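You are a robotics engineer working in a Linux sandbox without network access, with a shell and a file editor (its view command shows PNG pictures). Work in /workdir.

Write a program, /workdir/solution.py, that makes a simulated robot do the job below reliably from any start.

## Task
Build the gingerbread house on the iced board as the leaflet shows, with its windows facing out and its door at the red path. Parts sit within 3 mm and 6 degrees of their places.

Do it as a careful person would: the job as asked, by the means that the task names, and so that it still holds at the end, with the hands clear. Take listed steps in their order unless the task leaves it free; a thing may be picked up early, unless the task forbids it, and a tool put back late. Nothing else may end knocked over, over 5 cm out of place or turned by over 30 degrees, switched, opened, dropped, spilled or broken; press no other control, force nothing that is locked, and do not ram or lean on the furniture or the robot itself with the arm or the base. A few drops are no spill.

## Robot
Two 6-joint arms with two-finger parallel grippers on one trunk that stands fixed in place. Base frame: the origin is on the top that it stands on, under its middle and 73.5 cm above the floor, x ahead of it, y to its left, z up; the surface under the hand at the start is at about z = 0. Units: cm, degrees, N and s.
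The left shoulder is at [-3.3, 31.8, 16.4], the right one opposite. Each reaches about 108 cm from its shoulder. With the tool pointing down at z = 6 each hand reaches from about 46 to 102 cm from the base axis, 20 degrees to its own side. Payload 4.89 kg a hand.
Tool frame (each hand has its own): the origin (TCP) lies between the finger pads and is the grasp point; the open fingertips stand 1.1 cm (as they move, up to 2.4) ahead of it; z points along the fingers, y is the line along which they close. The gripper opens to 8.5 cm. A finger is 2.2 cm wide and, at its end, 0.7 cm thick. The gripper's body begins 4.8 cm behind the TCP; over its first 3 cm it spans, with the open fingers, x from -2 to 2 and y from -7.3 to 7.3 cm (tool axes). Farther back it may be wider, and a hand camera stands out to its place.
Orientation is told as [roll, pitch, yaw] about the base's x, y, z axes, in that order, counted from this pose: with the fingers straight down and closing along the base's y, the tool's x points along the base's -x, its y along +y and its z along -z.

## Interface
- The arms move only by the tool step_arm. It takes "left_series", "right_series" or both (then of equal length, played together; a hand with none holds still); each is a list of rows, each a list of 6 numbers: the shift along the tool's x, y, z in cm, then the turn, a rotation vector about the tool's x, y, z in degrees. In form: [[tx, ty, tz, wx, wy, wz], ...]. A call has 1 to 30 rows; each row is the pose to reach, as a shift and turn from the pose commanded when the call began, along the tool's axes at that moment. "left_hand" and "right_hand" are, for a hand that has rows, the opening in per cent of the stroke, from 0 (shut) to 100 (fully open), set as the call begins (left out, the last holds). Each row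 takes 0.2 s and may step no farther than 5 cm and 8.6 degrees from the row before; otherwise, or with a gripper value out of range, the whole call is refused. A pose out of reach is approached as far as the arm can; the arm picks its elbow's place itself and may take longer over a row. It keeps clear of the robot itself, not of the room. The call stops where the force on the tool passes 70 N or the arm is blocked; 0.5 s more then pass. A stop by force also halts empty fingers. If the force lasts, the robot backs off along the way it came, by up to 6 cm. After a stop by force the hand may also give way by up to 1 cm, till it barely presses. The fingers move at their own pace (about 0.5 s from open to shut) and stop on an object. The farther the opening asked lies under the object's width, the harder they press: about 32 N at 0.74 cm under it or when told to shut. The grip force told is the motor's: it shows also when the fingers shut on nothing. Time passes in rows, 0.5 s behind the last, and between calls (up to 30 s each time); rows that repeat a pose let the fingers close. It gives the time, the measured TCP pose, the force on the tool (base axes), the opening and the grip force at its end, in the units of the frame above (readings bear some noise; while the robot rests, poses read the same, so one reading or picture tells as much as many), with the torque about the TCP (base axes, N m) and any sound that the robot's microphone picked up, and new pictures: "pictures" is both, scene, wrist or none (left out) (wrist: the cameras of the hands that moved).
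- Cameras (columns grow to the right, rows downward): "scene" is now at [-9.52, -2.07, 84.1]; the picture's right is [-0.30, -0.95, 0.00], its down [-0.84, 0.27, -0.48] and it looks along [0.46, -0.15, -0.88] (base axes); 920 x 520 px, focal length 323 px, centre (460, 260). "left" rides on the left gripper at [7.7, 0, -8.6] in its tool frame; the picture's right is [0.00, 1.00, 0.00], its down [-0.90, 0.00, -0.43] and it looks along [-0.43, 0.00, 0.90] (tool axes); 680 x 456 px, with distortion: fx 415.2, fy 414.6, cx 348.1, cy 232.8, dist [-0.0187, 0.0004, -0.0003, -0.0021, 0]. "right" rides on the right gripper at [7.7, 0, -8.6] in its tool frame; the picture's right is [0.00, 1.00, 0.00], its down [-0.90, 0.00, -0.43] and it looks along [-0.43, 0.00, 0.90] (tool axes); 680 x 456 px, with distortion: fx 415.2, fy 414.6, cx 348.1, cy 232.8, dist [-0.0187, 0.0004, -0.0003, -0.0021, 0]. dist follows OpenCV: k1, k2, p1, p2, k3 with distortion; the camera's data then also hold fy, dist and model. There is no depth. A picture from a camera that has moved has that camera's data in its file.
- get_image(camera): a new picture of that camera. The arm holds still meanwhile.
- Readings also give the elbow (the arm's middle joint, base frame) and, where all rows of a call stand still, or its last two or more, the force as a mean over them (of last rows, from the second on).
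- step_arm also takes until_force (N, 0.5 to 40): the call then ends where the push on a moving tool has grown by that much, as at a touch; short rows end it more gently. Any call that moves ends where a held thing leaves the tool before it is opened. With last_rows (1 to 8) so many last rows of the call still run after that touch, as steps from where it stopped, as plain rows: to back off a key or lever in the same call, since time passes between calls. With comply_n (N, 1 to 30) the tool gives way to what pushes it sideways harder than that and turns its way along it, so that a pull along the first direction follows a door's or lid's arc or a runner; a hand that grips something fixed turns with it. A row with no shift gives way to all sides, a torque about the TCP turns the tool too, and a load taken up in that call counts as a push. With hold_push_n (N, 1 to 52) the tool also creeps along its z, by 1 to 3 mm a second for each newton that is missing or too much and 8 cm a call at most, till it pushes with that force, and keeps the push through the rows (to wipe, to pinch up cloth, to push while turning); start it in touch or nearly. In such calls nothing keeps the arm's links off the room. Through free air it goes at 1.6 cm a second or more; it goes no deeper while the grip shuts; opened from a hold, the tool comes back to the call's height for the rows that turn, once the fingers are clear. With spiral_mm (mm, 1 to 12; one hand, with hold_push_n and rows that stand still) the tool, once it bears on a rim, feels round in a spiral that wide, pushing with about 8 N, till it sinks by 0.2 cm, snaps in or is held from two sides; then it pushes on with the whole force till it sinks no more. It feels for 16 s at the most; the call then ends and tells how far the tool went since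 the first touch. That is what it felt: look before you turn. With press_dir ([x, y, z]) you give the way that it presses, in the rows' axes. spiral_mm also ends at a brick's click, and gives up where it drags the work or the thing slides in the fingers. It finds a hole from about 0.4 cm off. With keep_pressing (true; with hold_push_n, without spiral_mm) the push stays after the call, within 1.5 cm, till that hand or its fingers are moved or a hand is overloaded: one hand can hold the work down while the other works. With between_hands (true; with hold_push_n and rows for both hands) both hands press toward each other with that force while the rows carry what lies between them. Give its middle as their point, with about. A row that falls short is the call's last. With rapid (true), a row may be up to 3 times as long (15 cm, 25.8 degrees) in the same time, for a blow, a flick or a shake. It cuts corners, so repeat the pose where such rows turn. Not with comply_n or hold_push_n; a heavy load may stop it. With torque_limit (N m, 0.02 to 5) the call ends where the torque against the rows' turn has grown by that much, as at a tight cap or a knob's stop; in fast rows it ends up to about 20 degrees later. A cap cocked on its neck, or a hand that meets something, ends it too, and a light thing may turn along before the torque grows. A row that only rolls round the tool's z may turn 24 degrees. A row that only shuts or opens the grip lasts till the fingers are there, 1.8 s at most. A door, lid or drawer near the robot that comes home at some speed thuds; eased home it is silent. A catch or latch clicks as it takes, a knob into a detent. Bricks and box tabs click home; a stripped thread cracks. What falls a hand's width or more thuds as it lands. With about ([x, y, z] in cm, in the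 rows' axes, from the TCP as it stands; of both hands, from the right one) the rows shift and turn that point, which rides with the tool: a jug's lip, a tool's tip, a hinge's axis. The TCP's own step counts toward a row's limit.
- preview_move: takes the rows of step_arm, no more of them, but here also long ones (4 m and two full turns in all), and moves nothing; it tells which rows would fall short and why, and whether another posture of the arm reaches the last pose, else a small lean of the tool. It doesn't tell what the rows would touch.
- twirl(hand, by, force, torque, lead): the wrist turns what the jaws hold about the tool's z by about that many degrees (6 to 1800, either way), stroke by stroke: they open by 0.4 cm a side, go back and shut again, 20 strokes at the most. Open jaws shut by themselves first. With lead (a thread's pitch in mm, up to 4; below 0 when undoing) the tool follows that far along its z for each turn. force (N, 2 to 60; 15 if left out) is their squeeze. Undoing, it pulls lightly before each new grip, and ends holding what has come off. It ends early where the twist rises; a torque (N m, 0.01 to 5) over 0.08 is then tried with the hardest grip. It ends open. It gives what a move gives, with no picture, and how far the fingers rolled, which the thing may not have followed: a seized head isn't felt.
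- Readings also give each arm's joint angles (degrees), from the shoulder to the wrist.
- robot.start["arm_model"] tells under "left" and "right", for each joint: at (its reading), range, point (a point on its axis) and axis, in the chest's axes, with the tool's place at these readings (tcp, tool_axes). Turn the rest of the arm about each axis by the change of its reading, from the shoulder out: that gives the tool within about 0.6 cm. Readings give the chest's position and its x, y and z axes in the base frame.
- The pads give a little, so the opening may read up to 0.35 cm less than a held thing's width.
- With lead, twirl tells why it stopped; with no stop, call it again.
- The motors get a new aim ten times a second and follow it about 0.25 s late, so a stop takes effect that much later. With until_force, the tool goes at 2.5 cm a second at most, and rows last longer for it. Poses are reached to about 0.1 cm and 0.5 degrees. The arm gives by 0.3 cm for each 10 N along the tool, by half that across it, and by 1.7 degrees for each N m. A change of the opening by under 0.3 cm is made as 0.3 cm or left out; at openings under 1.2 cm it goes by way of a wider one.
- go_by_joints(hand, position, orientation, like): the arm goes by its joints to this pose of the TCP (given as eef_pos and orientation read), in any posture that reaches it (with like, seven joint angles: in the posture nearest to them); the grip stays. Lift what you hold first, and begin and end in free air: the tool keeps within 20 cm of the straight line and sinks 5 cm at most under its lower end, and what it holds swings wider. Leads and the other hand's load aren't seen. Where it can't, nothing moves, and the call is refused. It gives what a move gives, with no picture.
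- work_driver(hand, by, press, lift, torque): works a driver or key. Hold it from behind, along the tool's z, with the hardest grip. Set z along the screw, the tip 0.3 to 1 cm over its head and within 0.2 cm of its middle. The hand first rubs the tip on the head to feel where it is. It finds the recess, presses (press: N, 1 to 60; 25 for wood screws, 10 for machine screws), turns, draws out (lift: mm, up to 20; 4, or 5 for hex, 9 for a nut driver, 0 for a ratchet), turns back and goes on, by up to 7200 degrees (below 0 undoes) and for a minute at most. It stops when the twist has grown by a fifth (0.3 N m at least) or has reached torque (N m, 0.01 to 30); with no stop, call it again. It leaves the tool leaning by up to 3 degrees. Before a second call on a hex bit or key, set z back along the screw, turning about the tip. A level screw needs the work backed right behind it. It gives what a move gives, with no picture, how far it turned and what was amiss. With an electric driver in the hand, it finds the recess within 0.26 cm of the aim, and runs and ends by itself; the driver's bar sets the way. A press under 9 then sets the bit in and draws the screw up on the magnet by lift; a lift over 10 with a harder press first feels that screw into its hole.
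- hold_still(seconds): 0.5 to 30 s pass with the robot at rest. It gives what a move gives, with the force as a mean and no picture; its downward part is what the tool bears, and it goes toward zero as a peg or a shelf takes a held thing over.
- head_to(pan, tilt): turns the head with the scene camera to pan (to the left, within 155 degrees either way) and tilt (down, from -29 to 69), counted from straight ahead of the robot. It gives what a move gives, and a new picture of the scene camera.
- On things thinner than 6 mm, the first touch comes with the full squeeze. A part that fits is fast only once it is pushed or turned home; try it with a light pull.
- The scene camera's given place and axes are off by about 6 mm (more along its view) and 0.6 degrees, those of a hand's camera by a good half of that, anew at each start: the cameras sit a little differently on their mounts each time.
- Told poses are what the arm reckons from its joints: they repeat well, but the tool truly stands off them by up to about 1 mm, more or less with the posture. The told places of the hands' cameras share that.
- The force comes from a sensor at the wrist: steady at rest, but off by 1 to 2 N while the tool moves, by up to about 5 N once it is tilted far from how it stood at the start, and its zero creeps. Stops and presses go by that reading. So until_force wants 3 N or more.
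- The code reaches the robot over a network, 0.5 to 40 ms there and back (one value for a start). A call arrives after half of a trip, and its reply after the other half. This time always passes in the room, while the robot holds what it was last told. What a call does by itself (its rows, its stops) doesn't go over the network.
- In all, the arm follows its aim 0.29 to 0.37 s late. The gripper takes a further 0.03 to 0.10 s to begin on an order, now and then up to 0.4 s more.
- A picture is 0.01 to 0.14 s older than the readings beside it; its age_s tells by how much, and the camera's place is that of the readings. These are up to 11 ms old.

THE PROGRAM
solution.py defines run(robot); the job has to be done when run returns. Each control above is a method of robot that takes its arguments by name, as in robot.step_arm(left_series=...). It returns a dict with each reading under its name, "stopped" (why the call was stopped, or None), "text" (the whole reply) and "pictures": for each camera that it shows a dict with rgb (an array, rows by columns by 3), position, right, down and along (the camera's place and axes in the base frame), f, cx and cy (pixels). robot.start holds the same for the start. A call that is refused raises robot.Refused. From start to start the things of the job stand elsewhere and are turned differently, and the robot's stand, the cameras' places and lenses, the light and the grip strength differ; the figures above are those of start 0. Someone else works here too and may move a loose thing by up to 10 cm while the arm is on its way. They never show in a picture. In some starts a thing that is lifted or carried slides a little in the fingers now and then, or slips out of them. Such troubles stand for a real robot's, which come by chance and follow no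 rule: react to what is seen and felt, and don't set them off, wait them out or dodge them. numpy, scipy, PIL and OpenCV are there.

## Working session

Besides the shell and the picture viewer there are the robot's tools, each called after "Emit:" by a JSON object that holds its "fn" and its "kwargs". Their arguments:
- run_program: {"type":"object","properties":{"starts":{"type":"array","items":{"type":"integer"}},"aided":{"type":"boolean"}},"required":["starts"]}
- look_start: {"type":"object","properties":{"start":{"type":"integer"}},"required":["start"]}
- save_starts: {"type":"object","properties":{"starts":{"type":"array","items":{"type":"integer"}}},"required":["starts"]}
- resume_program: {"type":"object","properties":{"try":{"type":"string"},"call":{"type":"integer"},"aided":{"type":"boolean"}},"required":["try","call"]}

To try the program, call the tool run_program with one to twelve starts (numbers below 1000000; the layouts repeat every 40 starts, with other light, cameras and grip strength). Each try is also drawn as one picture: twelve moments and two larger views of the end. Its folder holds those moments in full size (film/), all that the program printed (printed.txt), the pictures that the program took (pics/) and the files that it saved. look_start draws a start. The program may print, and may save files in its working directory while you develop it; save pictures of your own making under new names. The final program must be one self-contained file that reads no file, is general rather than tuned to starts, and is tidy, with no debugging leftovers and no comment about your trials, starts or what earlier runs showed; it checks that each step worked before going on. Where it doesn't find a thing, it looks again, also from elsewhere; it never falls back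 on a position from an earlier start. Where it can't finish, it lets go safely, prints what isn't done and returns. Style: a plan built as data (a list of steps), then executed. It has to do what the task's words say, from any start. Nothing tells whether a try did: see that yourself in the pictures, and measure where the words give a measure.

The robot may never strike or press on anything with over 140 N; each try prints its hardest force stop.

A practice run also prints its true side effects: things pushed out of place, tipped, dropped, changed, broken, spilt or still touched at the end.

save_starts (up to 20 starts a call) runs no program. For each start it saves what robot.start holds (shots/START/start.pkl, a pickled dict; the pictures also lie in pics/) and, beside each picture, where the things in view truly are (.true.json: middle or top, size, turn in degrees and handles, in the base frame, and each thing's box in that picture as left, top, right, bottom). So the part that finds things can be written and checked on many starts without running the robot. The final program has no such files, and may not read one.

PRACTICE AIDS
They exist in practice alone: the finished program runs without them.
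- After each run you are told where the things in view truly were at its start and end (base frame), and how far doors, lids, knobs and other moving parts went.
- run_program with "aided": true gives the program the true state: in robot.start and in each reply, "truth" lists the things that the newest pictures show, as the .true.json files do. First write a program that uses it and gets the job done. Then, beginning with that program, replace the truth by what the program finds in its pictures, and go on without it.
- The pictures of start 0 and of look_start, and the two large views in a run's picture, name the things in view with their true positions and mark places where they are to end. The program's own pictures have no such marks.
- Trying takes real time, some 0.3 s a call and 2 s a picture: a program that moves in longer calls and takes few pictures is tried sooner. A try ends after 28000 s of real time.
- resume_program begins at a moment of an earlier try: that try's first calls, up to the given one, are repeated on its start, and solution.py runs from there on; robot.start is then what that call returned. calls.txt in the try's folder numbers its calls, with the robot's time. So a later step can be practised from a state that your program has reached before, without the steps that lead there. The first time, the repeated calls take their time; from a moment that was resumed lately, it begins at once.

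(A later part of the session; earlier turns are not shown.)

```bash
cd /workdir; cat src/c_vision.py
```

```text
# -------------------------------------------------------------------- vision

PALETTE = np.array(list(COLOURS.values()))
SPREAD = np.array([0.45, 0.1, 0.1])       # how much brightness, redness and blueness vary


class Picture:
    """A picture without distortion, and the camera that took it."""

    def __init__(self, data):
        self.lens = np.array([[data["f"], 0, data["cx"]], [0, data.get("fy", data["f"]), data["cy"]], [0, 0, 1]])
        axes = np.c_[data["right"], data["down"], data["along"]]
        self.camera = pose(data["position"], Rotation.from_matrix(axes).as_matrix())
        self.rgb = cv2.undistort(np.asarray(data["rgb"], np.float32), self.lens, data.get("dist", np.zeros(5)))
        self.size = np.array(self.rgb.shape[1::-1])
        red, green, blue = np.log(cv2.GaussianBlur(self.rgb, (0, 0), 0.7) + 6).transpose(2, 0, 1)
        self.tone = np.dstack([green, red - green, blue - green])
        self.table, self.tint = self.table_tone()
        self.cover = []                     # the robot's own fingers, as (solids, pose)
        self.known_chances = None

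    def table_tone(self):
        """The size and the tone of the largest bluish area."""
        tones = self.tone[::4, ::4].reshape(-1, 3)
        middle = np.array([5.05, -0.13, 0.075])
        for width in (0.1, 0.07, 0.04, 0.04):
            near = (np.abs(tones - middle) < [0.7, width, width]).all(1)
            middle = np.median(tones[near], axis=0) if near.sum() > 200 else middle
        return near.sum(), middle

    def chances(self):
        """For each pixel, how likely each colour is."""
        if self.known_chances is None:
            costs = [cv2.transform(cv2.transform(self.tone, likeness(tone, self.tint)) ** 2, np.ones((1, 3)))
                     for tone in PALETTE]
            weights = np.exp(-0.5 * np.dstack(costs))
            weights /= weights.sum(2, keepdims=True) + 1e-3
            weights[..., COLOUR["orange"]] += weights[..., COLOUR["brown"]]     # as it looks in shade
            self.known_chances = weights.astype(np.float16)
        return self.known_chances

    def pixels(self, points, camera=None):
        seen = apply(inverse(self.camera if camera is None else camera), points.reshape(-1, 3)) @ self.lens.T
        return (seen[:, :2] / np.maximum(seen[:, 2:], 1e-3)).reshape(*points.shape[:-1], 2)

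    def rays(self, pixels):
        return unit(np.c_[pixels, np.ones(len(pixels))] @ np.linalg.inv(self.lens).T) @ self.camera[:3, :3].T

    def on_level(self, pixels, height):
        rays = self.rays(pixels)
        return self.camera[:3, 3] + rays * ((height - self.camera[2, 3]) / np.minimum(rays[:, 2:], -1e-3))

    def holds(self, pixels, border=3):
        return ((pixels > border) & (pixels < self.size - 1 - border)).all(-1)

    def cast(self, pixels, scene):
        """The distance, colour and index of what each pixel shows, of a scene of (solids, pose)."""
        return cast_rays(self.camera[:3, 3], self.rays(pixels), scene + self.cover)


def cast_rays(eye, rays, scene):
    depth, colour, owner = np.full(len(rays), np.inf), np.zeros(len(rays), int), np.full(len(rays), -1)
    for index, (solids, place) in enumerate(scene):
        for solid in solids:
            frame = place @ solid.frame
            toward = apply(frame, solid.middle) - eye
            near = np.flatnonzero(toward @ toward - (rays @ toward) ** 2 < solid.radius ** 2)
            if len(near):
                back = np.linalg.inv(frame)
                ways = rays[near] @ back[:3, :3].T
                way = solid.hit(apply(back, eye), unit(ways)) / np.linalg.norm(ways, axis=1)
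                first = (way < depth[near]) & (way >= 0)
                near = near[first]
                depth[near], colour[near], owner[near] = way[first], COLOUR.get(solid.colour, -1), index
    return depth, colour, owner


def likeness(tone, tint):
    """Maps a pixel's tone to its deviations from a colour; strong colours vary more, most of all in strength."""
    strength = np.linalg.norm(tone[1:])
    red, blue = tone[1:] / strength if strength else (1, 0)
    scale = np.array([[1 / 0.42, 0, 0], [0, red, blue], [0, -blue, red]])
    scale[1:] /= [[0.055 + 0.2 * strength], [0.045 + 0.09 * strength]]
    return np.c_[scale, -scale @ (tint + tone)]


def corners(shape):
    return np.vstack([apply(frame, list(product(*zip(low, high)))) for low, high, frame in shape.blocks])


def template(picture, shape, place, others=(), count=900):
    """Points on the thing and on the table just round it, with the colours that they should show."""
    outline = picture.pixels(apply(place, corners(shape)))
    low, high = outline.min(0), outline.max(0)
    rim = np.clip(0.15 * (high - low).min(), 4, 25)
    low, high = np.maximum(low - rim, 0), np.minimum(high + rim, picture.size)
    if (high - low < 3).any():
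        return np.zeros((0, 3)), np.zeros(0, int)
    step = max(0.9, np.sqrt((high - low).prod() / count))
    grid = np.stack(np.meshgrid(*(np.arange(a, b, step) for a, b in zip(low, high))), -1)
    pixels = grid.reshape(-1, 2)
    depth, colour, owner = picture.cast(pixels, [(shape.solids, place), *others])
    reach = 2 * int(np.ceil(rim / step)) + 1
    near = cv2.dilate((owner == 0).reshape(grid.shape[:2]).astype(np.uint8), np.ones((reach, reach))).ravel()
    keep = (near > 0) & (owner <= 0) & (colour >= 0)
    points = np.where(owner[keep, None] == 0,
                      picture.camera[:3, 3] + picture.rays(pixels[keep]) * np.minimum(depth[keep, None], 1e4),
                      picture.on_level(pixels[keep], 0))
    return points, colour[keep]


def agreement(picture, points, colours, shifts=np.zeros((1, 3))):
    """From 0 to 1, how well the picture shows the template at each shift."""
    counts = np.bincount(colours, minlength=len(COLOURS))
    if counts[1:].sum() < 8:
        return np.zeros(len(shifts))
    weights = counts[colours] ** -0.5
    pixels = np.rint(picture.pixels(points + shifts[:, None])).astype(int)
    columns, rows = np.clip(pixels, 0, picture.size - 1).transpose(2, 0, 1)
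    return (picture.chances()[rows, columns, colours] * picture.holds(pixels, 0)) @ weights / weights.sum()


def seeds(picture, shape, height, others, region):
    """Places in the region where the picture shows about as much of the shape's key colour as the shape has."""
    mask = (picture.chances()[..., [COLOUR[name] for name in shape.key.split()]].sum(2) > 0.4).astype(np.uint8)
    _, labels, stats, pixels = cv2.connectedComponentsWithStats(cv2.dilate(mask, np.ones((3, 3))))
    patches = np.arange(len(stats))
    if shape.area[1] == np.inf:             # its colour may run into its surroundings
        pixels = picture.pixels(region.grid(6, height))
        pixels = pixels[picture.holds(pixels)]
        patches = labels[pixels[:, 1].astype(int), pixels[:, 0].astype(int)]
    spots = picture.on_level(pixels, height)
    scale = np.linalg.norm(spots - picture.camera[:3, 3], axis=1) / picture.lens[0, 0]
    areas = stats[patches, cv2.CC_STAT_AREA] * scale ** 2
    fitting = (patches > 0) & (areas > shape.area[0]) & (areas < shape.area[1]) & region.holds(spots)
    return spots[fitting][picture.cast(pixels[fitting], list(others))[2] < 0]


@dataclass
class Region:
    """A rectangle on the table."""
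    frame: np.ndarray
    low: tuple
    high: tuple

    def holds(self, points):
        local = apply(inverse(self.frame), points)[..., :2]
        return ((local >= self.low) & (local <= self.high)).all(-1)

    def grid(self, spacing, height=0.0):
        lines = [np.arange(low + spacing / 2, high, spacing) for low, high in zip(self.low, self.high)]
        return apply(self.frame, list(product(*lines, [0]))) * [1, 1, 0] + height * Z


def search(picture, shape, rests, region, others=()):
    """Where in the region the picture may show the shape: (agreement, pose), the best first."""
    def best_near(place, span, count):
        steps = np.linspace(-span, span, 7)
        shifts = np.array(list(product(steps, steps, [0])))
        marks = agreement(picture, *template(picture, shape, place, others, count), shifts)
        return marks.max(), pose(shifts[marks.argmax()]) @ place

    rough, found, size = [], [], min(np.ptp(corners(shape), axis=0).max(), 25)
    for spot in seeds(picture, shape, apply(rests[0], shape.spot)[2], others, region):
        tries = [best_near(shift(*(spot - apply(place, shape.spot))[:2]) @ place, 0.3 + size / 9, 400)
                 for place in rests]
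        rough += sorted(tries, key=lambda pair: -pair[0])[:4]
    for mark, place in sorted(rough, key=lambda pair: -pair[0])[:12]:
        for scale in (1, 0.5, 0.25) if mark > 0.25 else ():
            pivot = pose(apply(place, shape.spot))
            mark, place = max((best_near(pivot @ turn(Z, yaw * scale) @ inverse(pivot) @ place,
                                         scale * (0.2 + size / 18), 900) for yaw in (0, -7, 7)),
                              key=lambda pair: pair[0])
        found.append((mark, place))
    return sorted(found, key=lambda pair: -pair[0])


def borders(picture, shape, place, others, outline=False):
    """The thing's edges that part two colours in this view, or also all its outline: points, pixels, normals, colours."""
    eye = picture.camera[:3, 3]
    spacing = 5 * np.linalg.norm(apply(place, shape.spot) - eye) / picture.lens[0, 0]
    points, along = [], []
    for solid in shape.solids:
        if solid.sharp:
            spots, ways = solid.edges(apply(inverse(place @ solid.frame), eye), spacing)
            points.append(apply(solid.frame, spots))
            along.append(ways @ solid.frame[:3, :3].T)
    points, along = np.vstack(points), np.vstack(along)
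    pixels = picture.pixels(apply(place, points))
    normals = unit(picture.pixels(apply(place, points + 0.01 * along)) - pixels)[:, ::-1] * [1, -1]
    scene = [(shape.solids, place), *others]
    keep = picture.holds(pixels, 6)
    keep[keep] = (picture.cast(pixels[keep], scene)[0]
                  > np.linalg.norm(apply(place, points[keep]) - eye, axis=1) - 0.03)
    points, pixels, normals = points[keep], pixels[keep], normals[keep]
    probes = pixels + np.array([-2.2, -0.2, 0.2, 2.2])[:, None, None] * normals
    _, colours, owners = np.reshape(picture.cast(probes.reshape(-1, 2), scene), (3, 4, -1))

    def parted(far_a, a, b, far_b):
        return (a != b) & (a == far_a) & (b == far_b)

    keep = (parted(*colours) | outline & parted(*owners == 0)) & (colours.min(0) >= 0)
    return points[keep], pixels[keep], normals[keep], *colours[1:3, keep].astype(int)


def find_borders(picture, pixels, normals, before, after, reach):
    """How far along its normal each border truly lies, and whether it shows at all."""
    steps = np.arange(-reach - 4, reach + 4.1, 0.5)
    line = pixels[:, None] + steps[:, None] * normals[:, None]

    def read(image):
        return np.stack([map_coordinates(image[..., channel], [line[..., 1], line[..., 0]], order=1, mode="nearest")
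                         for channel in range(3)], -1)

    change = PALETTE[after] - PALETTE[before]
    probe = change / SPREAD ** 2
    tones = read(picture.tone) - (picture.tint + PALETTE[before])[:, None]
    profile = (tones * probe[:, None]).sum(2) / (change * probe).sum(1)[:, None]
    profile = uniform_filter1d(np.clip(profile, -0.4, 1.4), 3, axis=1)
    rise = (profile[:, 8:] - profile[:, :-8])[:, 4:-4]
    best = (np.minimum(rise, 1.2) - 0.25 * np.abs(steps[8:-8]) / reach).argmax(1)
    rows, middle = np.arange(len(best)), best + 8
    window = read(picture.rgb)[rows[:, None], middle[:, None] + np.arange(-8, 9)]
    contrast = window[:, 12:15].mean(1) - window[:, 2:5].mean(1)
    slope = uniform_filter1d(((window[:, 2:] - window[:, :-2]) * contrast[:, None]).sum(2), 3, axis=1)
    peak = 3 + slope[:, 3:-3].argmax(1)
    left, top, right = (slope[rows, peak + i] for i in (-1, 0, 1))
    fine = np.clip(0.5 * (left - right) / np.minimum(left - 2 * top + right, -1e-6), -1, 1)
    return steps[middle] + 0.5 * (peak - 7 + fine), rise[rows, best] > 0.3


@dataclass
class Fit:
    values: np.ndarray
    doubt: np.ndarray               # the values' standard deviations
    share: float                    # of the expected borders, how many lie where they should
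    count: int


def fit_views(shape, pictures, layout, doubt, slack, others=()):
    """Fits values, expected near zero within their doubts, so that the shape's borders match the pictures.

    layout(values) gives for each picture the thing's pose and the camera's; slack is how many cm
    the borders may be off at first.
    """
    doubt = np.maximum(np.asarray(doubt, float), 1e-4)
    values, share, count = np.zeros(len(doubt)), 0.0, 0
    stiffness = np.diag(doubt ** -2)
    place, camera = layout(values)[0]
    reach = slack * pictures[0].lens[0, 0] / np.linalg.norm(apply(place, shape.spot) - camera[:3, 3])
    for reach in [round(reach / 1.8 ** i) for i in range(6) if reach / 1.8 ** i > 3.5] + [3, 2]:
        marks, count = [], 0
        for picture, (place, camera) in zip(pictures, layout(values)):
            picture = copy(picture)
            picture.camera = camera
            points, pixels, normals, before, after = borders(picture, shape, place, others)
            offsets, shown = find_borders(picture, pixels, normals, before, after, reach)
            marks.append((points[shown], (pixels + offsets[:, None] * normals)[shown], normals[shown]))
            count += len(points)

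        def misses(trial):
            return np.concatenate([((picture.pixels(apply(place, points), camera) - goals) * normals).sum(1)
                                   for picture, (place, camera), (points, goals, normals)
                                   in zip(pictures, layout(trial), marks)])

        miss = misses(values)
        slopes = np.array([(misses(values + nudge) - miss) / 1e-3 for nudge in 1e-3 * np.eye(len(values))]).T
        for tolerance in np.array([0.6, 0.4, 0.25, 0.25]) * reach:
            weights = 1 / (1 + (miss / tolerance) ** 2) ** 2 / (0.5 * reach) ** 2
            stiffness = slopes.T @ (slopes * weights[:, None]) + np.diag(doubt ** -2)
            values = values - np.linalg.solve(stiffness, slopes.T @ (weights * miss) + values / doubt ** 2)
            miss = misses(values)
        share = (np.abs(miss) < 1.2).sum() / max(count, 12)
    return Fit(values, np.sqrt(np.diag(np.linalg.inv(stiffness))), share, count)


def fit_pose(shape, pictures, place, doubt, slack, others=(), axes=None):
    """Refines a pose. The doubts are those of a shift and turn in the given frame, else on the table."""
    axes = pose(place[:3, 3]) if axes is None else axes
    rest = inverse(axes) @ place
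    fit = fit_views(shape, pictures, lambda row: [(axes @ from_row(row) @ rest, each.camera) for each in pictures],
                    doubt, slack, others)
    return axes @ from_row(fit.values) @ rest, fit


def identify(picture, shape, rests, region, others=()):
    """The likeliest pose of the shape in the region, and from 0 to 1 how well the picture bears it out."""
    best, tried = (None, 0.0), []
    for mark, place in search(picture, shape, rests, region, others):
        if len(tried) < 4 and mark > 0.3 and all((np.array(apart(place, old)) > (1.5, 20)).any() for old in tried):
            tried.append(place)
            best = max(best, judge(picture, shape, place, others), key=lambda pair: pair[1])
    return best


def judge(picture, shape, place, others):
    """Refines the pose of a thing on the table, and tells from 0 to 1 how well the picture bears it out."""
    slack = 0.02 * np.linalg.norm(place[:3, 3] - picture.camera[:3, 3])
    place, fit = fit_pose(shape, [picture], place, (1, 1, 0.3 * slack, 0.4, 0.4, 5), slack, others)
    mark = fit.share * agreement(picture, *template(picture, shape, place, others, 2500))[0]
    return place, mark * in_view(picture, shape, place, others) * min(1, 0.5 / fit.doubt[:2].max())


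def in_view(picture, shape, place, others):
    """1 where at least half of the thing's lower outline lies in plain view, else less."""
    points = apply(place, corners(shape))
    points = points[points[:, 2] < 8]
    pixels = picture.pixels(points)
    clear = picture.cast(pixels, list(others))[0] > np.linalg.norm(points - picture.camera[:3, 3], axis=1) - 1
    return min(1.0, 2 * np.mean(picture.holds(pixels) & clear))


def path_shown(pictures, place):
    """How much red the pictures show where a board in this pose has its path."""
    spots = Region(place, (-1.5, -8.5), (1.5, -4.5)).grid(0.25, 2.1)
    return sum(agreement(picture, spots, np.full(len(spots), COLOUR["red"]))[0] for picture in pictures)


def fit_held(shape, pictures, place, pinch, grip, others):
    """A held part's pose after any slide between the pads, and the share of its borders that bear that out."""
    doubt = np.maximum(grip.play * [0.3, 0, 0.4, 3, 5, 3], 0.06)
    rest, thinned = inverse(pinch) @ place, 0.07 / grip.width          # the pads make it look thinner

    def fit_from(start):
        def layout(row):
            squeezed = from_row(start + row[:6]) @ np.diag([1, 1 - thinned + row[6], 1, 1])
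            return [(pinch @ squeezed @ rest, each.camera) for each in pictures]

        fit = fit_views(shape, pictures, layout, [*doubt, 0.02 + 0.5 * thinned], 0.6, others)
        return pinch @ from_row((start + fit.values[:6]) * grip.play) @ rest, fit.share

    best = fit_from(np.zeros(6))
    farthest = max(2.9, -apply(rest, corners(shape))[:, 2].min())
    slides = [(z, 0) for z in np.arange(0.7, farthest, 0.7)] + [(0.3, 9), (0.3, -9), (-0.6, 0)]
    for z, pitch in slides if best[1] < 0.75 else ():
        slid, share = fit_from(np.array([0, 0, z, 0, pitch, 0]))
        best = (slid, share) if share > best[1] + 0.05 else best
    return best


def crests(picture):
    """For each pixel, how much it lies on the crest of an edge, by the edge's normal: the terms xx, 2 xy and yy."""
    smooth = cv2.GaussianBlur(picture.rgb, (0, 0), 0.7)
    across, down = (cv2.Sobel(smooth, -1, *order, scale=1 / 8) for order in ((1, 0), (0, 1)))
    terms = np.dstack([(across ** 2).sum(2), 2 * (across * down).sum(2), (down ** 2).sum(2)])
    return terms / np.maximum(cv2.dilate(terms[..., 0] + terms[..., 2], np.ones((5, 5))), 16)[..., None]


def trace(shape, pictures, place, pivot, reach, others, lead=0.0):
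    """Follows a small part by trying its edges, whatever their colours, at every shift and turn within reach.

    The reach is a row about the pivot, counted from the lead along the pivot's z. Gives the best pose, and
    from 0 to 1 how well the pictures bear it out.
    """
    rest, images, steps = inverse(pivot) @ place, [crests(each) for each in pictures], np.repeat([0.1, 1.7], 3)
    expected = max(20, sum(len(borders(each, shape, place, others, True)[0]) for each in pictures))

    def rate(middle, counts, scale, blur):
        rows = middle + scale * steps * list(product(*(range(-count, count + 1) for count in counts)))
        axes = Rotation.from_rotvec(rows[:, 3:], degrees=True).as_matrix().transpose(0, 2, 1)
        hits = [np.zeros((len(rows), 0))]
        for picture, image in zip(pictures, images):
            points, _, normals, _, _ = borders(picture, shape, pivot @ from_row(middle) @ rest, others, True)
            if len(points):
                pixels = picture.pixels(apply(pivot, apply(rest, points) @ axes + rows[:, None, :3]))
                terms = cv2.remap(cv2.GaussianBlur(image, (0, 0), blur), np.float32(pixels), None, cv2.INTER_LINEAR)
                hits.append((terms * normals[:, [0, 0, 1]] * normals[:, [0, 1, 1]]).sum(2))
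        shares = np.hstack(hits).sum(1) / max(np.hstack(hits).shape[1], 0.8 * expected)
        return rows, expected * shares - np.minimum((rows / steps) ** 2, 2).sum(1), shares

    def refine(row):
        for count, scale, blur in ((3, 0.4, 1.0), (2, 0.15, 0.6)):
            rows, marks, shares = rate(row, count * (np.array(reach) > 0), scale, blur)
            row = rows[marks.argmax()]
        return marks.max(), pivot @ from_row(row) @ rest, min(1.0, 1.5 * shares[marks.argmax()])

    rows, marks, _ = rate(np.r_[lead * Z, 0, 0, 0], (reach / steps).astype(int), 1, 1.5)
    found = [refine(np.zeros(6))]
    for _ in range(6):
        found.append(refine(rows[marks.argmax()]))
        marks[(np.abs(rows - rows[marks.argmax()]) < 2.5 * steps).all(1)] = -np.inf
    return max(found, key=lambda each: each[0])[1:]


def insight(picture, shape, place, pinch, others):
    """How much this view would tell about each way in which a held part can slide between the pads, as a matrix."""
    points, pixels, normals, _, _ = borders(picture, shape, place, others, shape in SMALL)
    reach = np.linalg.norm(apply(inverse(pinch) @ place, corners(shape)), axis=1).max()
    slides = [pinch @ slide @ inverse(pinch) @ place for slide in (shift(x=0.3), shift(z=0.3), turn(Y, 20 / reach))]
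    slopes = np.array([((picture.pixels(apply(slid, points)) - pixels) * normals).sum(1) for slid in slides])
    return slopes @ slopes.T / (4 + 0.15 * len(points))


# ------------------------------------------------------ parts that have fallen

def surface(shape, count=220):
    """Points over the shape, their colours, and their outward directions, each as long as its area."""
    low, high = corners(shape).min(0), corners(shape).max(0)
    size, found = high - low, []
    cells = np.ceil(size / np.sqrt(2 * size @ np.roll(size, 1) / count))
    for axis, sign in product(range(3), (1, -1)):
        counts, outward = np.where(np.arange(3) == axis, 1, cells), sign * np.eye(3)[axis]
        eye = (low + high) / 2 + 500 * outward
        rays = unit(low + size * list(product(*((np.arange(n) + 0.5) / n for n in counts))) - eye)
        depth, colour, owner = cast_rays(eye, rays, [(shape.solids, np.eye(4))])
        area = np.prod(size / counts) / size[axis]
        found += [(eye + ray * way, tone, area * outward)
                  for ray, way, tone in zip(rays[owner == 0], depth[owner == 0], colour[owner == 0])]
    return map(np.array, zip(*found))


def block_distance(points, low, high):
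    """How far points lie outside a box; below 0 inside it."""
    out = np.maximum(low - points, points - high)
    return np.sqrt((np.maximum(out, 0) ** 2).sum(-1)) + np.minimum(out.max(-1), 0)


class Clearance:
    """How far places round a spot lie from the table and the known things."""
    STEP = 0.3

    def __init__(self, spot, blocks):
        self.low = np.r_[spot[:2] - 21, -1.5]
        self.size = np.array([140, 140, 70])
        grid = self.low + (np.stack(np.indices(self.size, np.float32), -1) + 0.5) * self.STEP
        self.values = np.minimum(grid[..., 2], 3)
        for low, high, frame in blocks:
            cells = (apply(frame, list(product(*zip(low - 3, high + 3)))) - self.low) / self.STEP
            near = tuple(map(slice, *np.clip([cells.min(0), cells.max(0)], 0, self.size).astype(int)))
            self.values[near] = np.minimum(self.values[near], block_distance(apply(inverse(frame), grid[near]), low, high))

    def at(self, points):
        cells = np.clip((points - self.low) / self.STEP, 0, self.size - 1).astype(int)
        return self.values[cells[..., 0], cells[..., 1], cells[..., 2]]


class Surprise:
    """What a picture shows, on a coarse grid, that the known things and the bare table do not explain."""
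    STEP = 3

    def __init__(self, picture, scene, region):
        grid = np.stack(np.meshgrid(*(np.arange(1, size - 1, self.STEP) for size in picture.size)), -1)
        self.picture, self.pixels, self.shape = picture, grid.reshape(-1, 2), grid.shape[:2]
        self.depth, colour, owner = picture.cast(self.pixels, scene)
        printed = np.isin(owner, [index for index, (solids, _) in enumerate(scene) if solids is LEAFLET.solids])
        unknown = (colour < 0) | printed | (owner < 0) & ~region.holds(picture.on_level(self.pixels, 0))
        expected = (colour[:, None] == np.arange(len(COLOURS))) | unknown[:, None]
        expected = cv2.dilate(expected.reshape(*self.shape, -1).astype(np.uint8), np.ones((3, 3)))
        chances = picture.chances()[grid[..., 1], grid[..., 0]].astype(np.float32)
        explained = np.minimum((chances * expected).sum(2, keepdims=True), 1)
        self.gain = np.log((chances + 0.15) / (explained + 0.15)).reshape(len(self.pixels), -1) * ~unknown[:, None]

    def patches(self, shape):
        """The pixels of unexplained patches that have one of the shape's strong colours."""
        colours = list({COLOUR[solid.colour] for solid in shape.solids} - {COLOUR["white"]})
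        mask = (self.gain[:, colours].max(1) > 0.7).reshape(self.shape).astype(np.uint8)
        return self.pixels[cv2.morphologyEx(mask, cv2.MORPH_OPEN, np.ones((2, 2))).ravel() > 0]

    def worth(self, points, colours, facing):
        """For each set of surface points, how much of the picture they explain, less what they contradict."""
        sight = self.picture.camera[:3, 3] - points
        distance = np.linalg.norm(sight, axis=2)
        cells = (self.picture.pixels(points) // self.STEP).clip(-1, 1e4).astype(int)
        inside = ((cells >= 0) & (cells < self.shape[::-1])).all(2)
        index = np.where(inside, cells[..., 1] * self.shape[1] + cells[..., 0], 0)
        area = np.maximum((facing * sight).sum(2), 0) / distance
        return (area * inside * (distance < self.depth[index] + 0.3) * self.gain[index, colours]).sum(1)


def guesses(views, shape, clearance):
    """Poses of a part, resting in any way, that explain much of what is unexplained: bred from random ones."""
    points, colours, facing = surface(shape)
    middle, areas, chance = points.mean(0), np.linalg.norm(facing, axis=1), np.random.default_rng(0)

    def worth(places, turned):
        axes = turned.as_matrix().transpose(0, 2, 1)
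        spots = (points - middle) @ axes + places[:, None]
        gaps = clearance.at(spots)
        unsound = 4 * np.clip(-gaps / 0.3, 0, 2) @ areas + 0.1 * areas.sum() * np.maximum(gaps.min(1) - 0.2, 0)
        return sum(view.worth(spots, colours, facing @ axes) for view in views) - unsound

    patches = [(view.picture, view.patches(shape)) for view in views]
    places = [picture.on_level(chance.choice(pixels, 3000), chance.exponential(4, (3000, 1)))
              for picture, pixels in patches if len(pixels) > 4]
    if not places:
        return []
    places = np.vstack(places) + chance.normal(size=(3000 * len(places), 3)) * np.sqrt(areas.sum()) / 12
    turned = Rotation.from_quat(chance.normal(size=(len(places), 4)))
    marks = np.concatenate([worth(places[i:i + 1500], turned[i:i + 1500]) for i in range(0, len(places), 1500)])
    for keep, stride in zip(np.geomspace(300, 12, 30).astype(int), np.geomspace(1, 0.06, 30)):
        parents = np.repeat(np.argsort(-marks)[:keep], 10)
        steps = chance.normal(size=(len(parents), 6)) * stride * (np.arange(len(parents)) % 10 > 0)[:, None]
        places = places[parents] + steps[:, :3] * np.sqrt(areas.sum()) / 12
        turned = Rotation.from_rotvec(20 * steps[:, 3:], degrees=True) * turned[parents]
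        marks = worth(places, turned)
        best = marks.reshape(keep, 10).argmax(1) + 10 * np.arange(keep)
        places, turned, marks = places[best], turned[best], marks[best]
    found = []
    for best, flip in product(np.argsort(-marks), [np.eye(4)] + [turn(axis, 180) for axis in (X, Y, Z)]):
        place = pose(places[best], turned[best].as_matrix()) @ flip @ pose(-middle)
        found += [place] * all((np.array(apart(place, old)) > (0.7, 10)).any() for old in found)
    return found[:16]


def vouch(pictures, shape, place, scene):
    """Refines a pose in all six ways, and tells from 0 to 1 how well the pictures bear it out."""
    middle = pose(apply(place, corners(shape)).mean(0))
    place, fit = fit_pose(shape, pictures, place, (0.5, 0.5, 0.5, 6, 6, 6), 0.9, scene, middle)
    marks = [agreement(picture, *template(picture, shape, place, scene, 2500))[0] for picture in pictures]
    return place, fit.share * np.mean(sorted(marks)[-2:]) * min(1, 0.15 / fit.doubt[:3].max())
```

```bash
cd /workdir; cat src/d_motion.py src/e_plan.py
```

```text
# ------------------------------------------------------- arms and free space

JOINT_LIMITS = np.array([[-170, -95, 14, -66, 12, -175], [170, 112, 159, 273, 168, 175]])
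PARKED = {"left": (0, -15, 90, 75, 90, 0), "right": (-160, -10, 90, 80, 90, 0)}
STROKE = 8.48
CEILING = 50                        # the tool keeps under the head
MAST = np.vstack([np.linspace((0, 0, 10, 2.2), (-16, 0, 80, 2.2), 30), np.linspace((-10, 0, 9, 2), (5.5, 0, 9, 2), 9),
                  [(0, 0, 0, 4.8), (0, 0, 4, 4.3)]])
GRIPPER_BODY = np.array([(0, y, -7, 2.1) for y in (-2.2, 0, 2.2)] + [(0, 0, -12.5, 4.3), (0, 0, -17, 4.6)]
                        + [(-4.1, y, z, 1.8) for y in (-0.7, 0.7) for z in (-9.6, -11.3)]
                        + [(5.2, 0, -11.5, 1), (7.9, 0, -10, 2)])


def hand_balls(width):
    """Balls (x, y, z, radius) in the tool's frame that hold the gripper and its camera."""
    tip, pad = fingertip(width), width / 2
    top = [np.interp(width, [0, 2.1, 4.2, 8.5], values) for values in ([5.8, 6.15, 6.4, 6.5], [-6.35, -6.95, -7.5, -8.9])]
    finger = [(x, pad + 0.35, tip - back, 0.37) for x in (-0.74, 0.74) for back in (0.37, 1.2, 2.4)]
    finger += [(0, pad + 0.7, tip - back, 0.7) for back in (1.2, 2.4, 3.6)]
    finger += [(x, *knuckle, 0.65) for x in (-1.2, 0, 1.2) for knuckle in np.linspace((pad + 2.75, tip - 5), top, 6)]
    return np.vstack([finger, np.multiply(finger, [1, -1, 1, 1]), GRIPPER_BODY])


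def load_balls(shape, place):
    """Balls in the tool's frame over a held thing."""
    points = [apply(place @ frame, list(product(*(np.linspace(a, b, int((b - a) / 3) + 2) for a, b in zip(low, high)))))
              for low, high, frame in shape.blocks]
    return np.c_[np.vstack(points), np.full(sum(map(len, points)), 0.1)]


def carried(tools, balls):
    """Balls of the tool's frame in the base frame, for each pose of the tool."""
    places = balls[:, :3] @ tools[:, :3, :3].transpose(0, 2, 1) + tools[:, None, :3, 3]
    return np.concatenate([places, np.broadcast_to(balls[:, 3:], (*places.shape[:2], 1))], 2)


def ball_gap(balls, others):
    """For each pose, the least gap between two sets of balls."""
    first, second = balls[..., :3], np.swapaxes(others[..., :3], -1, -2)
    squares = (first ** 2).sum(-1)[..., None] - 2 * first @ second + (second ** 2).sum(-2)[..., None, :]
    return (np.sqrt(np.abs(squares)) - balls[..., 3:] - others[..., None, :, 3]).min((1, 2))


def block_gap(balls, blocks):
    """For each pose, the least gap between balls and any of the blocks, each in its own measure; at most 9."""
    gap = np.minimum(4 * (balls[..., 2] - balls[..., 3]).min(1), 9)        # the table may be grazed
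    bounds = list(product(*zip((balls[..., :3] - balls[..., 3:]).min((0, 1)), (balls[..., :3] + balls[..., 3:]).max((0, 1)))))
    for low, high, frame, measure in blocks:
        back = inverse(frame)
        points = apply(back, bounds)
        if np.maximum(low - points.max(0), points.min(0) - high).max() > measure * gap.max():
            continue
        gap = np.minimum(gap, (block_distance(apply(back, balls[..., :3]), low, high) - balls[..., 3]).min(1) / measure)
    return gap


def span(change):
    """How large a change of the joint angles is; the outer joints count for less."""
    return np.abs(change * np.array([1, 1, 1, 0.6, 0.5, 0.3])).max(-1)


class Linkage:
    """One arm's geometry, with the elbow up."""

    def __init__(self, side):
        self.sign = 1 if side == "right" else -1
        self.shoulder = np.array([6, -42 * self.sign, 16.39])

    def chain(self, joints):
        """For rows of joint angles: the tool's poses, the sideways axis, the elbow and the wrist's joints."""
        swing, lift, bend, nod, lean, roll = np.radians(np.atleast_2d(joints)).T[..., None]
        ahead = np.cos(swing) * X + self.sign * np.sin(swing) * Y
        aside = self.sign * np.cross(Z, ahead)
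        pitch = lift + bend - nod
        out = ahead * np.cos(pitch) - Z * np.sin(pitch)
        tool_z = aside * np.cos(lean) - (Z * np.cos(pitch) + ahead * np.sin(pitch)) * np.sin(lean)
        tool_x = -out * np.cos(roll) - self.sign * np.cross(tool_z, out) * np.sin(roll)
        elbow = self.shoulder + 42.5 * (ahead * np.sin(lift) + Z * np.cos(lift))
        first = elbow + 39.2 * (ahead * np.sin(lift + bend) + Z * np.cos(lift + bend))
        second = first + 13.4 * aside
        third = second + 10 * out
        tools = np.tile(np.eye(4), (len(out), 1, 1))
        tools[:, :3] = np.stack([tool_x, np.cross(tool_z, tool_x), tool_z, third + 24.2 * tool_z], 2)
        return tools, aside, elbow, first, second, third

    def joints(self, tools):
        """The joint angles for poses of the tool; not a number where a pose is out of reach."""
        tools = np.reshape(tools, (-1, 4, 4))
        tool_x, tool_z = tools[:, :3, 0], tools[:, :3, 2]
        wrist = tools[:, :3, 3] - 24.2 * tool_z - self.shoulder
        with np.errstate(invalid="ignore"):
            swing = self.sign * np.arctan2(wrist[:, 1], wrist[:, 0]) - np.arcsin(13.4 / np.hypot(*wrist.T[:2]))
            swing = (swing + np.pi) % (2 * np.pi) - np.pi
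            ahead = np.cos(swing)[:, None] * X + self.sign * np.sin(swing)[:, None] * Y
            lean = np.arccos(np.clip(self.sign * (np.cross(Z, ahead) * tool_z).sum(1), -1, 1))
            pitch = np.arctan2(-(tool_z * ahead).sum(1), -tool_z[:, 2])
            out = ahead * np.cos(pitch)[:, None] - Z * np.sin(pitch)[:, None]
            far, high = ((wrist - 10 * out) * ahead).sum(1), (wrist - 10 * out)[:, 2]
            bend = np.arccos((far ** 2 + high ** 2 - 42.5 ** 2 - 39.2 ** 2) / (2 * 42.5 * 39.2))
            lift = np.arctan2(far, high) - np.arctan2(39.2 * np.sin(bend), 42.5 + 39.2 * np.cos(bend))
            roll = np.arctan2(-self.sign * (np.cross(tool_z, out) * tool_x).sum(1), -(out * tool_x).sum(1))
        return np.degrees([swing, lift, bend, lift + bend - pitch, lean, roll]).T

    def balls(self, joints):
        """The tool's poses, and balls over the arm: base and upper arm, forearm, wrist."""
        tools, aside, elbow, first, second, third = self.chain(joints)

        def limb(start, end, radius, count):
            places = np.linspace(start, end, count, axis=1)
            return np.concatenate([places, np.full((*places.shape[:2], 1), radius)], 2)

        shoulder = np.broadcast_to(self.shoulder, elbow.shape)
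        upper = [limb(shoulder - 14 * Z, shoulder + Z, 6.8, 4), limb(shoulder + 5 * aside, shoulder + 15 * aside, 6.5, 3),
                 limb(shoulder + 13.8 * aside, elbow + 13.8 * aside, 5.5, 10), limb(elbow + 15 * aside, elbow, 6.3, 4)]
        wrist = [limb(first - aside, second, 4.4, 5), limb(second, third, 4.4, 3),
                 limb(third - tools[:, :3, 2], third + 4 * tools[:, :3, 2], 4.4, 2)]
        return tools, np.hstack(upper), limb(elbow + 0.7 * aside, first + 0.7 * aside, 4.4, 10), np.hstack(wrist)


class Space:
    """Tells how freely one arm stands among blocks and the rest of the robot."""

    def __init__(self, linkage, blocks, rest):
        self.linkage, self.blocks, self.rest = linkage, blocks, rest

    def gap(self, joints, width, load=None):
        """For each row of joint angles, the room left round the hand; links and joints keep a reserve."""
        joints = np.atleast_2d(joints)
        gaps = np.minimum(joints - JOINT_LIMITS[0], JOINT_LIMITS[1] - joints).min(1) / 3 - 0.7
        gaps[np.isnan(gaps)] = -99
        good = gaps > 0
        if good.any():
            tools, upper, fore, wrist = self.linkage.balls(joints[good])
            hand = carried(tools, hand_balls(width) if load is None else np.vstack([hand_balls(width), load]))
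            links = np.hstack([upper[:, 10:], fore, wrist])
            off_axis = np.hypot(*(wrist[:, 7, :2] - self.linkage.shoulder[:2]).T)
            gaps[good] = np.min([gaps[good], block_gap(hand, self.blocks), block_gap(links, self.blocks) - 1,
                                 CEILING - tools[:, 2, 3], 2 * (off_axis - 15.5),
                                 ball_gap(np.hstack([upper[:, 5:], fore, wrist, hand]), self.rest) - 1.4,
                                 ball_gap(np.hstack([wrist, hand]), upper[:, :15]) - 2.3,
                                 ball_gap(hand, fore) - 2.3], axis=0)
        return gaps

    def route(self, start, goal, width, load=None, trail=(), tries=500):
        """Joint angles to pass on a free way: straight, over things, back along the trail or round them; else None."""
        ends = np.array([start, goal])
        room = self.gap(ends, width, load)

        def passable(first, last, clearance=1.8):
            """The way has to keep well clear, less so just at its ends."""
            joints = np.linspace(first, last, int(span(last - first) / 1.2) + 2)
            wanted = np.minimum((room + 0.1 * span(joints[:, None] - ends)).min(1) - 0.15, clearance)
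            return all((self.gap(joints[some], width, load) >= wanted[some]).all()
                       for some in (slice(None, None, 7), slice(None)))

        tools, chance = self.linkage.chain(ends)[0], np.random.default_rng(0)
        ways = [[start, goal]]
        for height in tools[:, 2, 3].min() + np.array([3, 6, 10, 15, 22, 30, 38]):
            over = self.linkage.joints([shift(z=max(height - tool[2, 3], 0)) @ tool for tool in tools])
            ways += [] if np.isnan(over).any() else [[start, *over, goal]]
        for clearance, way in [*product((3.2, 1.8), ways), *[(0.5, [start, *trail[::-1], goal])] * (len(trail) > 0)]:
            if all(passable(*leg, clearance) for leg in zip(way, way[1:])):
                return way
        trees = [[[start]], [[goal]]]           # ways that grow from both ends till they meet
        for index in range(tries):
            own, opposite = trees[index % 2], trees[1 - index % 2]
            way = own[chance.integers(len(own)) * (index % 6 > 1)]
            new = way[-1] + chance.uniform(5, 30) * chance.normal([0, -0.3, 0, -0.2, 0, 0], 0.7)
            if passable(way[-1], new):
                own.append(way + [new])
                for rest in sorted(opposite, key=lambda rest: span(rest[-1] - new))[:3]:
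                    if passable(new, rest[-1]):
                        return (own[-1] + rest[::-1])[::1 - 2 * (index % 2)]
        return None


class Arm:
    """Moves one arm and takes its camera's pictures."""

    def __init__(self, link, side):
        self.link, self.side, self.linkage = link, side, Linkage(side)
        self.latest = Picture(link.robot.start["pictures"][side])
        self.mount = inverse(self.tool) @ self.latest.camera
        self.calibrated = False
        self.trail = []                     # the joint angles by which it came to watch the other hand
        self.table = (0, None)              # the most table that a picture has shown, and its tone

    def reading(self, name):
        return np.array(self.link.state[f"{self.side}_{name}"], float)

    @property
    def tool(self):
        turned = Rotation.from_euler("xyz", self.reading("orientation"), degrees=True)
        return pose(self.reading("eef_pos"), turned.as_matrix() @ DOWN)

    pose = tool                             # as the holder of a part

    @property
    def joints(self):
        joints = self.linkage.joints(self.tool)[0]
        return np.delete(self.reading("joint angles"), 2) if np.isnan(joints).any() else joints

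    @property
    def width(self):
        return float(self.reading("grip_width"))

    def body(self, joints):
        tools, *links = self.linkage.balls(joints)
        return np.hstack([*links, carried(tools, hand_balls(self.width))])[0]

    def cover(self):
        """The arm as it hides things from the other hand's camera."""
        balls = np.vstack([self.linkage.balls(self.joints)[3][0], carried(self.tool[None], GRIPPER_BODY)[0]])
        return [(finger_solids(self.width), self.tool), ([Ball(None, ball[3], ball[:3]) for ball in balls], np.eye(4))]

    def follow(self, poses, width=None, look=False, **options):
        """Plays poses of the tool, one a row; tells whether it got through them."""
        poses = list(poses) + [poses[-1]] * (2 if look else 0)
        if width is not None:
            options[f"{self.side}_hand"] = float(np.clip(100 * width / STROKE, 0, 100))
        while poses:
            back, rows = inverse(self.tool), []
            while poses and len(rows) < 30 and (not rows or np.linalg.norm(rows[-1][3:]) < 140):
                rows.append(to_row(back @ poses.pop(0)).tolist())
            options["pictures"] = "wrist" if look and not poses else "none"
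            reply = self.link.call("step_arm", **{f"{self.side}_series": rows}, **options)
            if reply["stopped"] or "out of reach" in reply["text"]:
                return False
        return True

    def line(self, goal, step=4.0, start=None):
        start = self.tool if start is None else start
        row = to_row(inverse(start) @ goal)
        count = int(max(np.linalg.norm(row[:3]) / step, np.linalg.norm(row[3:]) / min(7, 4 * step))) + 1
        return [start @ from_row(row * (i + 1) / count) for i in range(count)]

    def sweep(self, stations, step=4.2):
        """Poses of the tool as the joints go evenly from station to station."""
        poses = []
        for first, last in zip(stations, stations[1:]):
            tools = self.linkage.chain(np.linspace(first, last, 40))[0]
            steps = np.array([apart(a, b) for a, b in zip(tools, tools[1:])]) / [step, 1.7 * step]
            effort = np.r_[0, np.maximum(steps.max(1), np.abs(last - first).max() / 39 / 9 + 1e-9).cumsum()]
            shares = np.interp(np.linspace(0, effort[-1], int(effort[-1]) + 2)[1:], effort, np.linspace(0, 1, 40))
            poses += list(self.linkage.chain(first + np.r_[shares, 1][:, None] * (last - first))[0])
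        return poses

    def grip(self, width, look=False):
        self.follow([self.tool] * 2, width, look)

    def holds(self, grip):
        return self.reading("finger_force") >= 0.3 * grip.hold

    def back_off(self, distance):
        self.follow(self.line(self.tool @ shift(z=-distance), 1.5), look=True)

    def picture(self):
        """What the hand's camera shows now."""
        if self.side not in self.link.state["pictures"]:
            self.link.call("step_arm", **{f"{self.side}_series": [[0.0] * 6] * 2}, pictures="wrist")
        self.latest = Picture(self.link.state["pictures"][self.side])
        self.table = max((self.latest.table, self.latest.tint), self.table, key=lambda seen: seen[0])
        self.latest.tint = self.table[1]
        return self.view_from(self.tool)

    def view_from(self, tool):
        """The latest picture as if it were taken with the tool there."""
        picture = copy(self.latest)
        picture.arm, picture.tool, picture.camera = self, tool, tool @ self.mount
        picture.cover = [(finger_solids(self.width), tool)]
        return picture


class Link:
    """The robot and its latest reply."""

    def __init__(self, robot):
        self.robot, self.state = robot, robot.start

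    def call(self, control, **arguments):
        try:
            self.state = getattr(self.robot, control)(**arguments)
        except self.robot.Refused as refusal:
            raise Setback(f"the robot refused a move: {refusal}")
        return self.state


# ------------------------------------------------------------------ the plan

PINCH = 1.35                        # how far ahead of the TCP the pads take a part
TILTS = (0, 15, -15, 30, -30, 45, -45)


@dataclass(eq=False)
class Grip:
    """How hard the fingers take a part. These parts are brittle: the openings keep the squeeze light."""
    width: float                    # of the part, between the fingers
    squeezes: tuple                 # how far under that the fingers are sent, the gentlest first
    hold: float = 3.0               # the grip force that is enough
    flat: bool = True               # the pads square the part up
    blind: bool = False             # the hand's own camera cannot tell how the part sits between them

    @property
    def opening(self):
        return min(self.width + 2, STROKE)

    @property
    def play(self):
        """In which of the tool's three shifts and three turns the part can sit askew between the pads."""
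        return np.array([1, 0, 1, not self.flat, 1, not self.flat], float)


@dataclass(eq=False)
class Grasp:
    grip: Grip
    place: np.ndarray               # the tool's pose in the part's frame
    cost: float


@dataclass(eq=False)
class Kind:
    """How one kind of part is held."""
    name: str
    shape: Shape
    grasps: list                    # those with which it can be set in
    rescues: list                   # further ones, for when it has fallen
    rest: np.ndarray = None         # how it lies on the table, if it comes loose


@dataclass(eq=False)
class Step:
    name: str
    kind: Kind
    seats: list                     # poses on the board, any of which will do
    depth: float                    # how far it slides in, along its own z
    layer: int                      # later layers lock it in


def from_above(grip, pinches, yaws, tilts, floor=-9.0, frame=np.eye(4)):
    """Grasps with the fingertips above the floor; early pinches and the first tilt cost least."""
    grasps = []
    for (rank, pinch), yaw, tilt in product(enumerate(pinches), yaws, tilts):
        lowest = 1.1 * (np.cos(np.radians(tilt)) + abs(np.sin(np.radians(tilt))))
        place = frame @ shift(*pinch[:2], max(pinch[2], floor + lowest)) @ turn(Z, yaw) @ pose(axes=DOWN)
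        grasps.append(Grasp(grip, place @ turn(Y, tilt) @ shift(z=-PINCH), 0.4 * rank + abs(tilt - tilts[0]) / 15))
    return grasps


def by_faces(shape, grip, cost):
    """Grasps of a plate by its faces, from all round its rim."""
    solid, grasps = shape.solids[0], []
    for angle, aside in product(range(0, 360, 30), (0, -3.3, 3.3)):
        outside = pose(solid.middle) @ turn(Z, angle) @ turn(X, 90) @ shift(aside, 0, -20)
        rays = [solid.hit(apply(outside, (x, 0, 0)), outside[None, :3, 2])[0] for x in (-0.6, 0, 0.6)]
        if np.ptp(np.minimum(rays, 99)) < 1.5 and max(rays) < 99:
            grasps += [Grasp(grip, solid.frame @ outside @ shift(z=max(rays) + 0.6 - PINCH) @ turn(Z, yaw), cost)
                       for yaw in (0, 180)]
    return grasps


def by_edges(width, middles):
    """Grasps of a plate by two edges, from either face. Each middle has z across the plate and y between the edges."""
    grip = Grip(width, (0.3, 0.42, 0.52), 3.6)
    return [Grasp(grip, middle @ turn(X, face) @ turn(Z, yaw) @ turn(Y, tilt)
                  @ shift(z=depth - fingertip(width) - 1.1 * abs(np.sin(np.radians(tilt)))),
                  2 - 2 * depth + abs(tilt) / 4 + 0.45 * np.square(middle[:2, 3]).sum())
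            for middle, face, yaw, tilt, depth
            in product(middles, (0, 180), (0, 180), (0, 8, -8, 16, -16), (0.05, 0.2, 0.9))]


def plate_kind(name, shape, pinches, edges):
    return Kind(name, shape, from_above(FACES, pinches, (0, 180), TILTS), edges + by_faces(shape, FACES, 1))


def across(height):
    """On an upright plate's middle line, with y from side to side."""
    return shift(z=height) @ UPRIGHT @ turn(Z, 90)


def turns(place, step):
    return [place @ turn(Z, yaw) for yaw in range(0, 360, step)]


FACES = Grip(0.6, (0.14, 0.18, 0.23), blind=True)
ROOF_FACES = Grip(0.6, (0, 0.04, 0.07, 0.1), 1.5, blind=True)
KNOBS = Grip(1.64, (0.22, 0.32, 0.4, 0.48), 4.5, flat=False)
GENTLY = (0.08, 0.09, 0.1, 0.11, 0.12, 0.14, 0.17, 0.2, 0.23, 0.26, 0.29, 0.32)     # soft things dent from 7 N on
WAFER_SIDES, CHIMNEY_SIDES = Grip(2.2, GENTLY, 1.2), Grip(2.0, GENTLY, 1.2)
CANDY = Grip(2.2, (0.45, 0.7), 7, flat=False, blind=True)
STICK_SIDES = Grip(0.44, (0.14, 0.2))
LYING = shift(z=1.1) @ turn(X, 95)
ON_ITS_SIDE = [shift(z=0.75) @ turn(Y, angle) for angle in (90, -90)]
BY_TABS = by_edges(1.2, [slope_frame(side) @ pose(1.25 * Z, np.c_[Z, X, Y]) for side in (1, -1)])

WALLS = plate_kind("wall", WALL, [(0, 0, 4.9), (0, 0, 5.5), (2, 0, 4.9), (-2, 0, 4.9)],
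                   by_edges(6.0, [shift(x, 0, 3) @ UPRIGHT for x in (-4.8, -2.3, 0, 2.3, 4.8)]))
BACKS = plate_kind("window gable", WINDOW_GABLE, [(0, 0, 7.2), (0, 0, 7.9)], by_edges(0.6, [across(10.7)]) + BY_TABS)
FRONTS = plate_kind("door gable", DOOR_GABLE, [(0, 0, 6.8), (0, 0, 7.6), (0, 0, 8.4)],
                    by_edges(0.6, [across(10.5)]) + BY_TABS)
TREES = plate_kind("tree", TREE, [(0, 0, 4.6), (0, 0, 3.8)],
                   by_edges(1.6, [across(0.05)]) + by_edges(4.2, [across(1.6)]) + by_edges(3.35, [across(3.15)]))
ROOFS = Kind("roof", ROOF,
             [replace(grasp, cost=grasp.cost + abs(grasp.place[1, 1]))
              for grasp in from_above(KNOBS, [(KNOB, 0, 1.85)], range(0, 360, 15), TILTS[:5], 0.75)],
             by_edges(6.8, [shift(0, y, 0.3) @ turn(Z, 90) for y in (-4.7, -2.4, 2.4, 4.7)])
             + by_faces(ROOF, ROOF_FACES, 5), shift())
WAFERS = Kind("wafer", WAFER,
              from_above(WAFER_SIDES, [(0, y, 1.35) for y in (0, 1.5, -1.5, 3, -3)], (90, -90), TILTS + (60, -60), 0.25),
              from_above(WAFER_SIDES, [(0, y, 1.35) for y in (4.8, -4.8)], (90, -90), (45, -45, 60, -60, 72, -72), 0.25)
              + from_above(WAFER_SIDES, [(0, y, 1.35) for y in (0, 3, -3)], (90, -90), TILTS, 0.25, shift(z=1.5) @ turn(Y, 180))
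              + [grasp for grip in [replace(WAFER_SIDES, width=1.5)] for frame in ON_ITS_SIDE
                 for grasp in from_above(grip, [(0, y, 0.3) for y in (4, -4)], (90, -90), TILTS, frame=frame)], shift())
CHIMNEYS = Kind("chimney", CHIMNEY, from_above(CHIMNEY_SIDES, [(0, 0, 1.95)], range(0, 360, 90), TILTS),
                from_above(CHIMNEY_SIDES, [(0, 0, 1.3)], range(0, 360, 90), (90, -90, 60, -60, 120, -120, 150, -150, 180)),
                shift())
ACROSS_STICK = (-90, 90, -120, -60, 60, 120)
LOLLIPOPS = Kind("lollipop", LOLLIPOP,
                 from_above(CANDY, [(0, 0, 1.7)], ACROSS_STICK[:1], (50, 60, 40, 30), frame=inverse(LYING))
                 + from_above(CANDY, [(0, 0, 1.7)], ACROSS_STICK, TILTS[:5], frame=inverse(LYING)),
                 [grasp for roll in (0, 10, -10) for grasp in
                  from_above(CANDY, [(0, 0, 1.7)], ACROSS_STICK, TILTS + (60, -60, 72, -72), frame=turn(Z, roll) @ inverse(LYING))]
                 + from_above(STICK_SIDES, [(0, y, z) for z in (0.65, 0.92) for y in (3.0, 3.5, 4.0)], (90, -90),
                              TILTS[:5], frame=turn(X, -90)), LYING)

GROUND = shift(z=FLOOR)
PLAN = [
    Step("left wall", WALLS, [GROUND @ shift(x=-3.6) @ turn(Z, -90)], 0.7, 0),
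    Step("right wall", WALLS, [GROUND @ shift(x=3.6) @ turn(Z, 90)], 0.7, 0),
    Step("window gable", BACKS, [GROUND @ shift(y=4) @ turn(Z, 180)], 6.0, 1),
    Step("door gable", FRONTS, [GROUND @ shift(y=-4)], 6.0, 1),
    Step("left roof", ROOFS, [GROUND @ slope_frame(-1) @ shift(x=-KNOB)], 1.0, 2),
    Step("right roof", ROOFS, [GROUND @ slope_frame(1) @ shift(x=-KNOB)], 1.0, 2),
    Step("ridge wafer", WAFERS, turns(GROUND @ shift(z=9.55), 180), 2.75, 3),
    Step("chimney", CHIMNEYS, [GROUND @ shift(0, 4, 11.05)], 1.25, 4),
    Step("left tree", TREES, turns(GROUND @ shift(-9, -4.5), 180), 0.7, 4),
    Step("right tree", TREES, turns(GROUND @ shift(9, 3), 180), 0.7, 4),
    Step("lollipop", LOLLIPOPS, turns(GROUND @ shift(8.5, -5.8, STICK), 15), 0.7, 4),
]

# What the racks hold, and where.
SLOTS = {
    PLATE_RACK: [(kind, shift(0, y, 0.4)) for kind, y in zip((WALLS, WALLS, FRONTS, BACKS), (-9, -3, 3, 9))],
    TREE_RACK: [(TREES, shift(x, 0, 0.4)) for x in (0, -6.8)],
}
SLOT_DEPTH = 1.2
TOLERANCE = (0.24, 4.5)             # how far off a part may look, and still count as in its place

# Where the arms do not go before the bench has been seen.
UNSEEN_ROOM = [((-200, 52.5, 0), (200, 99, 200)), ((62, -200, 0), (99, 200, 200)),
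               ((10, -200, 0), (62, 200, 15)), ((34, -200, 0), (62, 200, 28))]

# The bench as counted from the plate rack: the room's walls, the other set and its leaflet, and the kit's area.
KEEP_OUT = [((-200, -150, 0), (-86, 60, 200)), ((-200, 37, 0), (200, 60, 200)),
            ((-86, -22, 0), (-15, 37, 14.5)), ((-86, 13, 0), (-20, 37, 28))]
UNSEEN_LEAFLET = ((-20, 8, 0), (70, 37, 28))
KIT_AREA = ((-12, -42), (62, 34))
```

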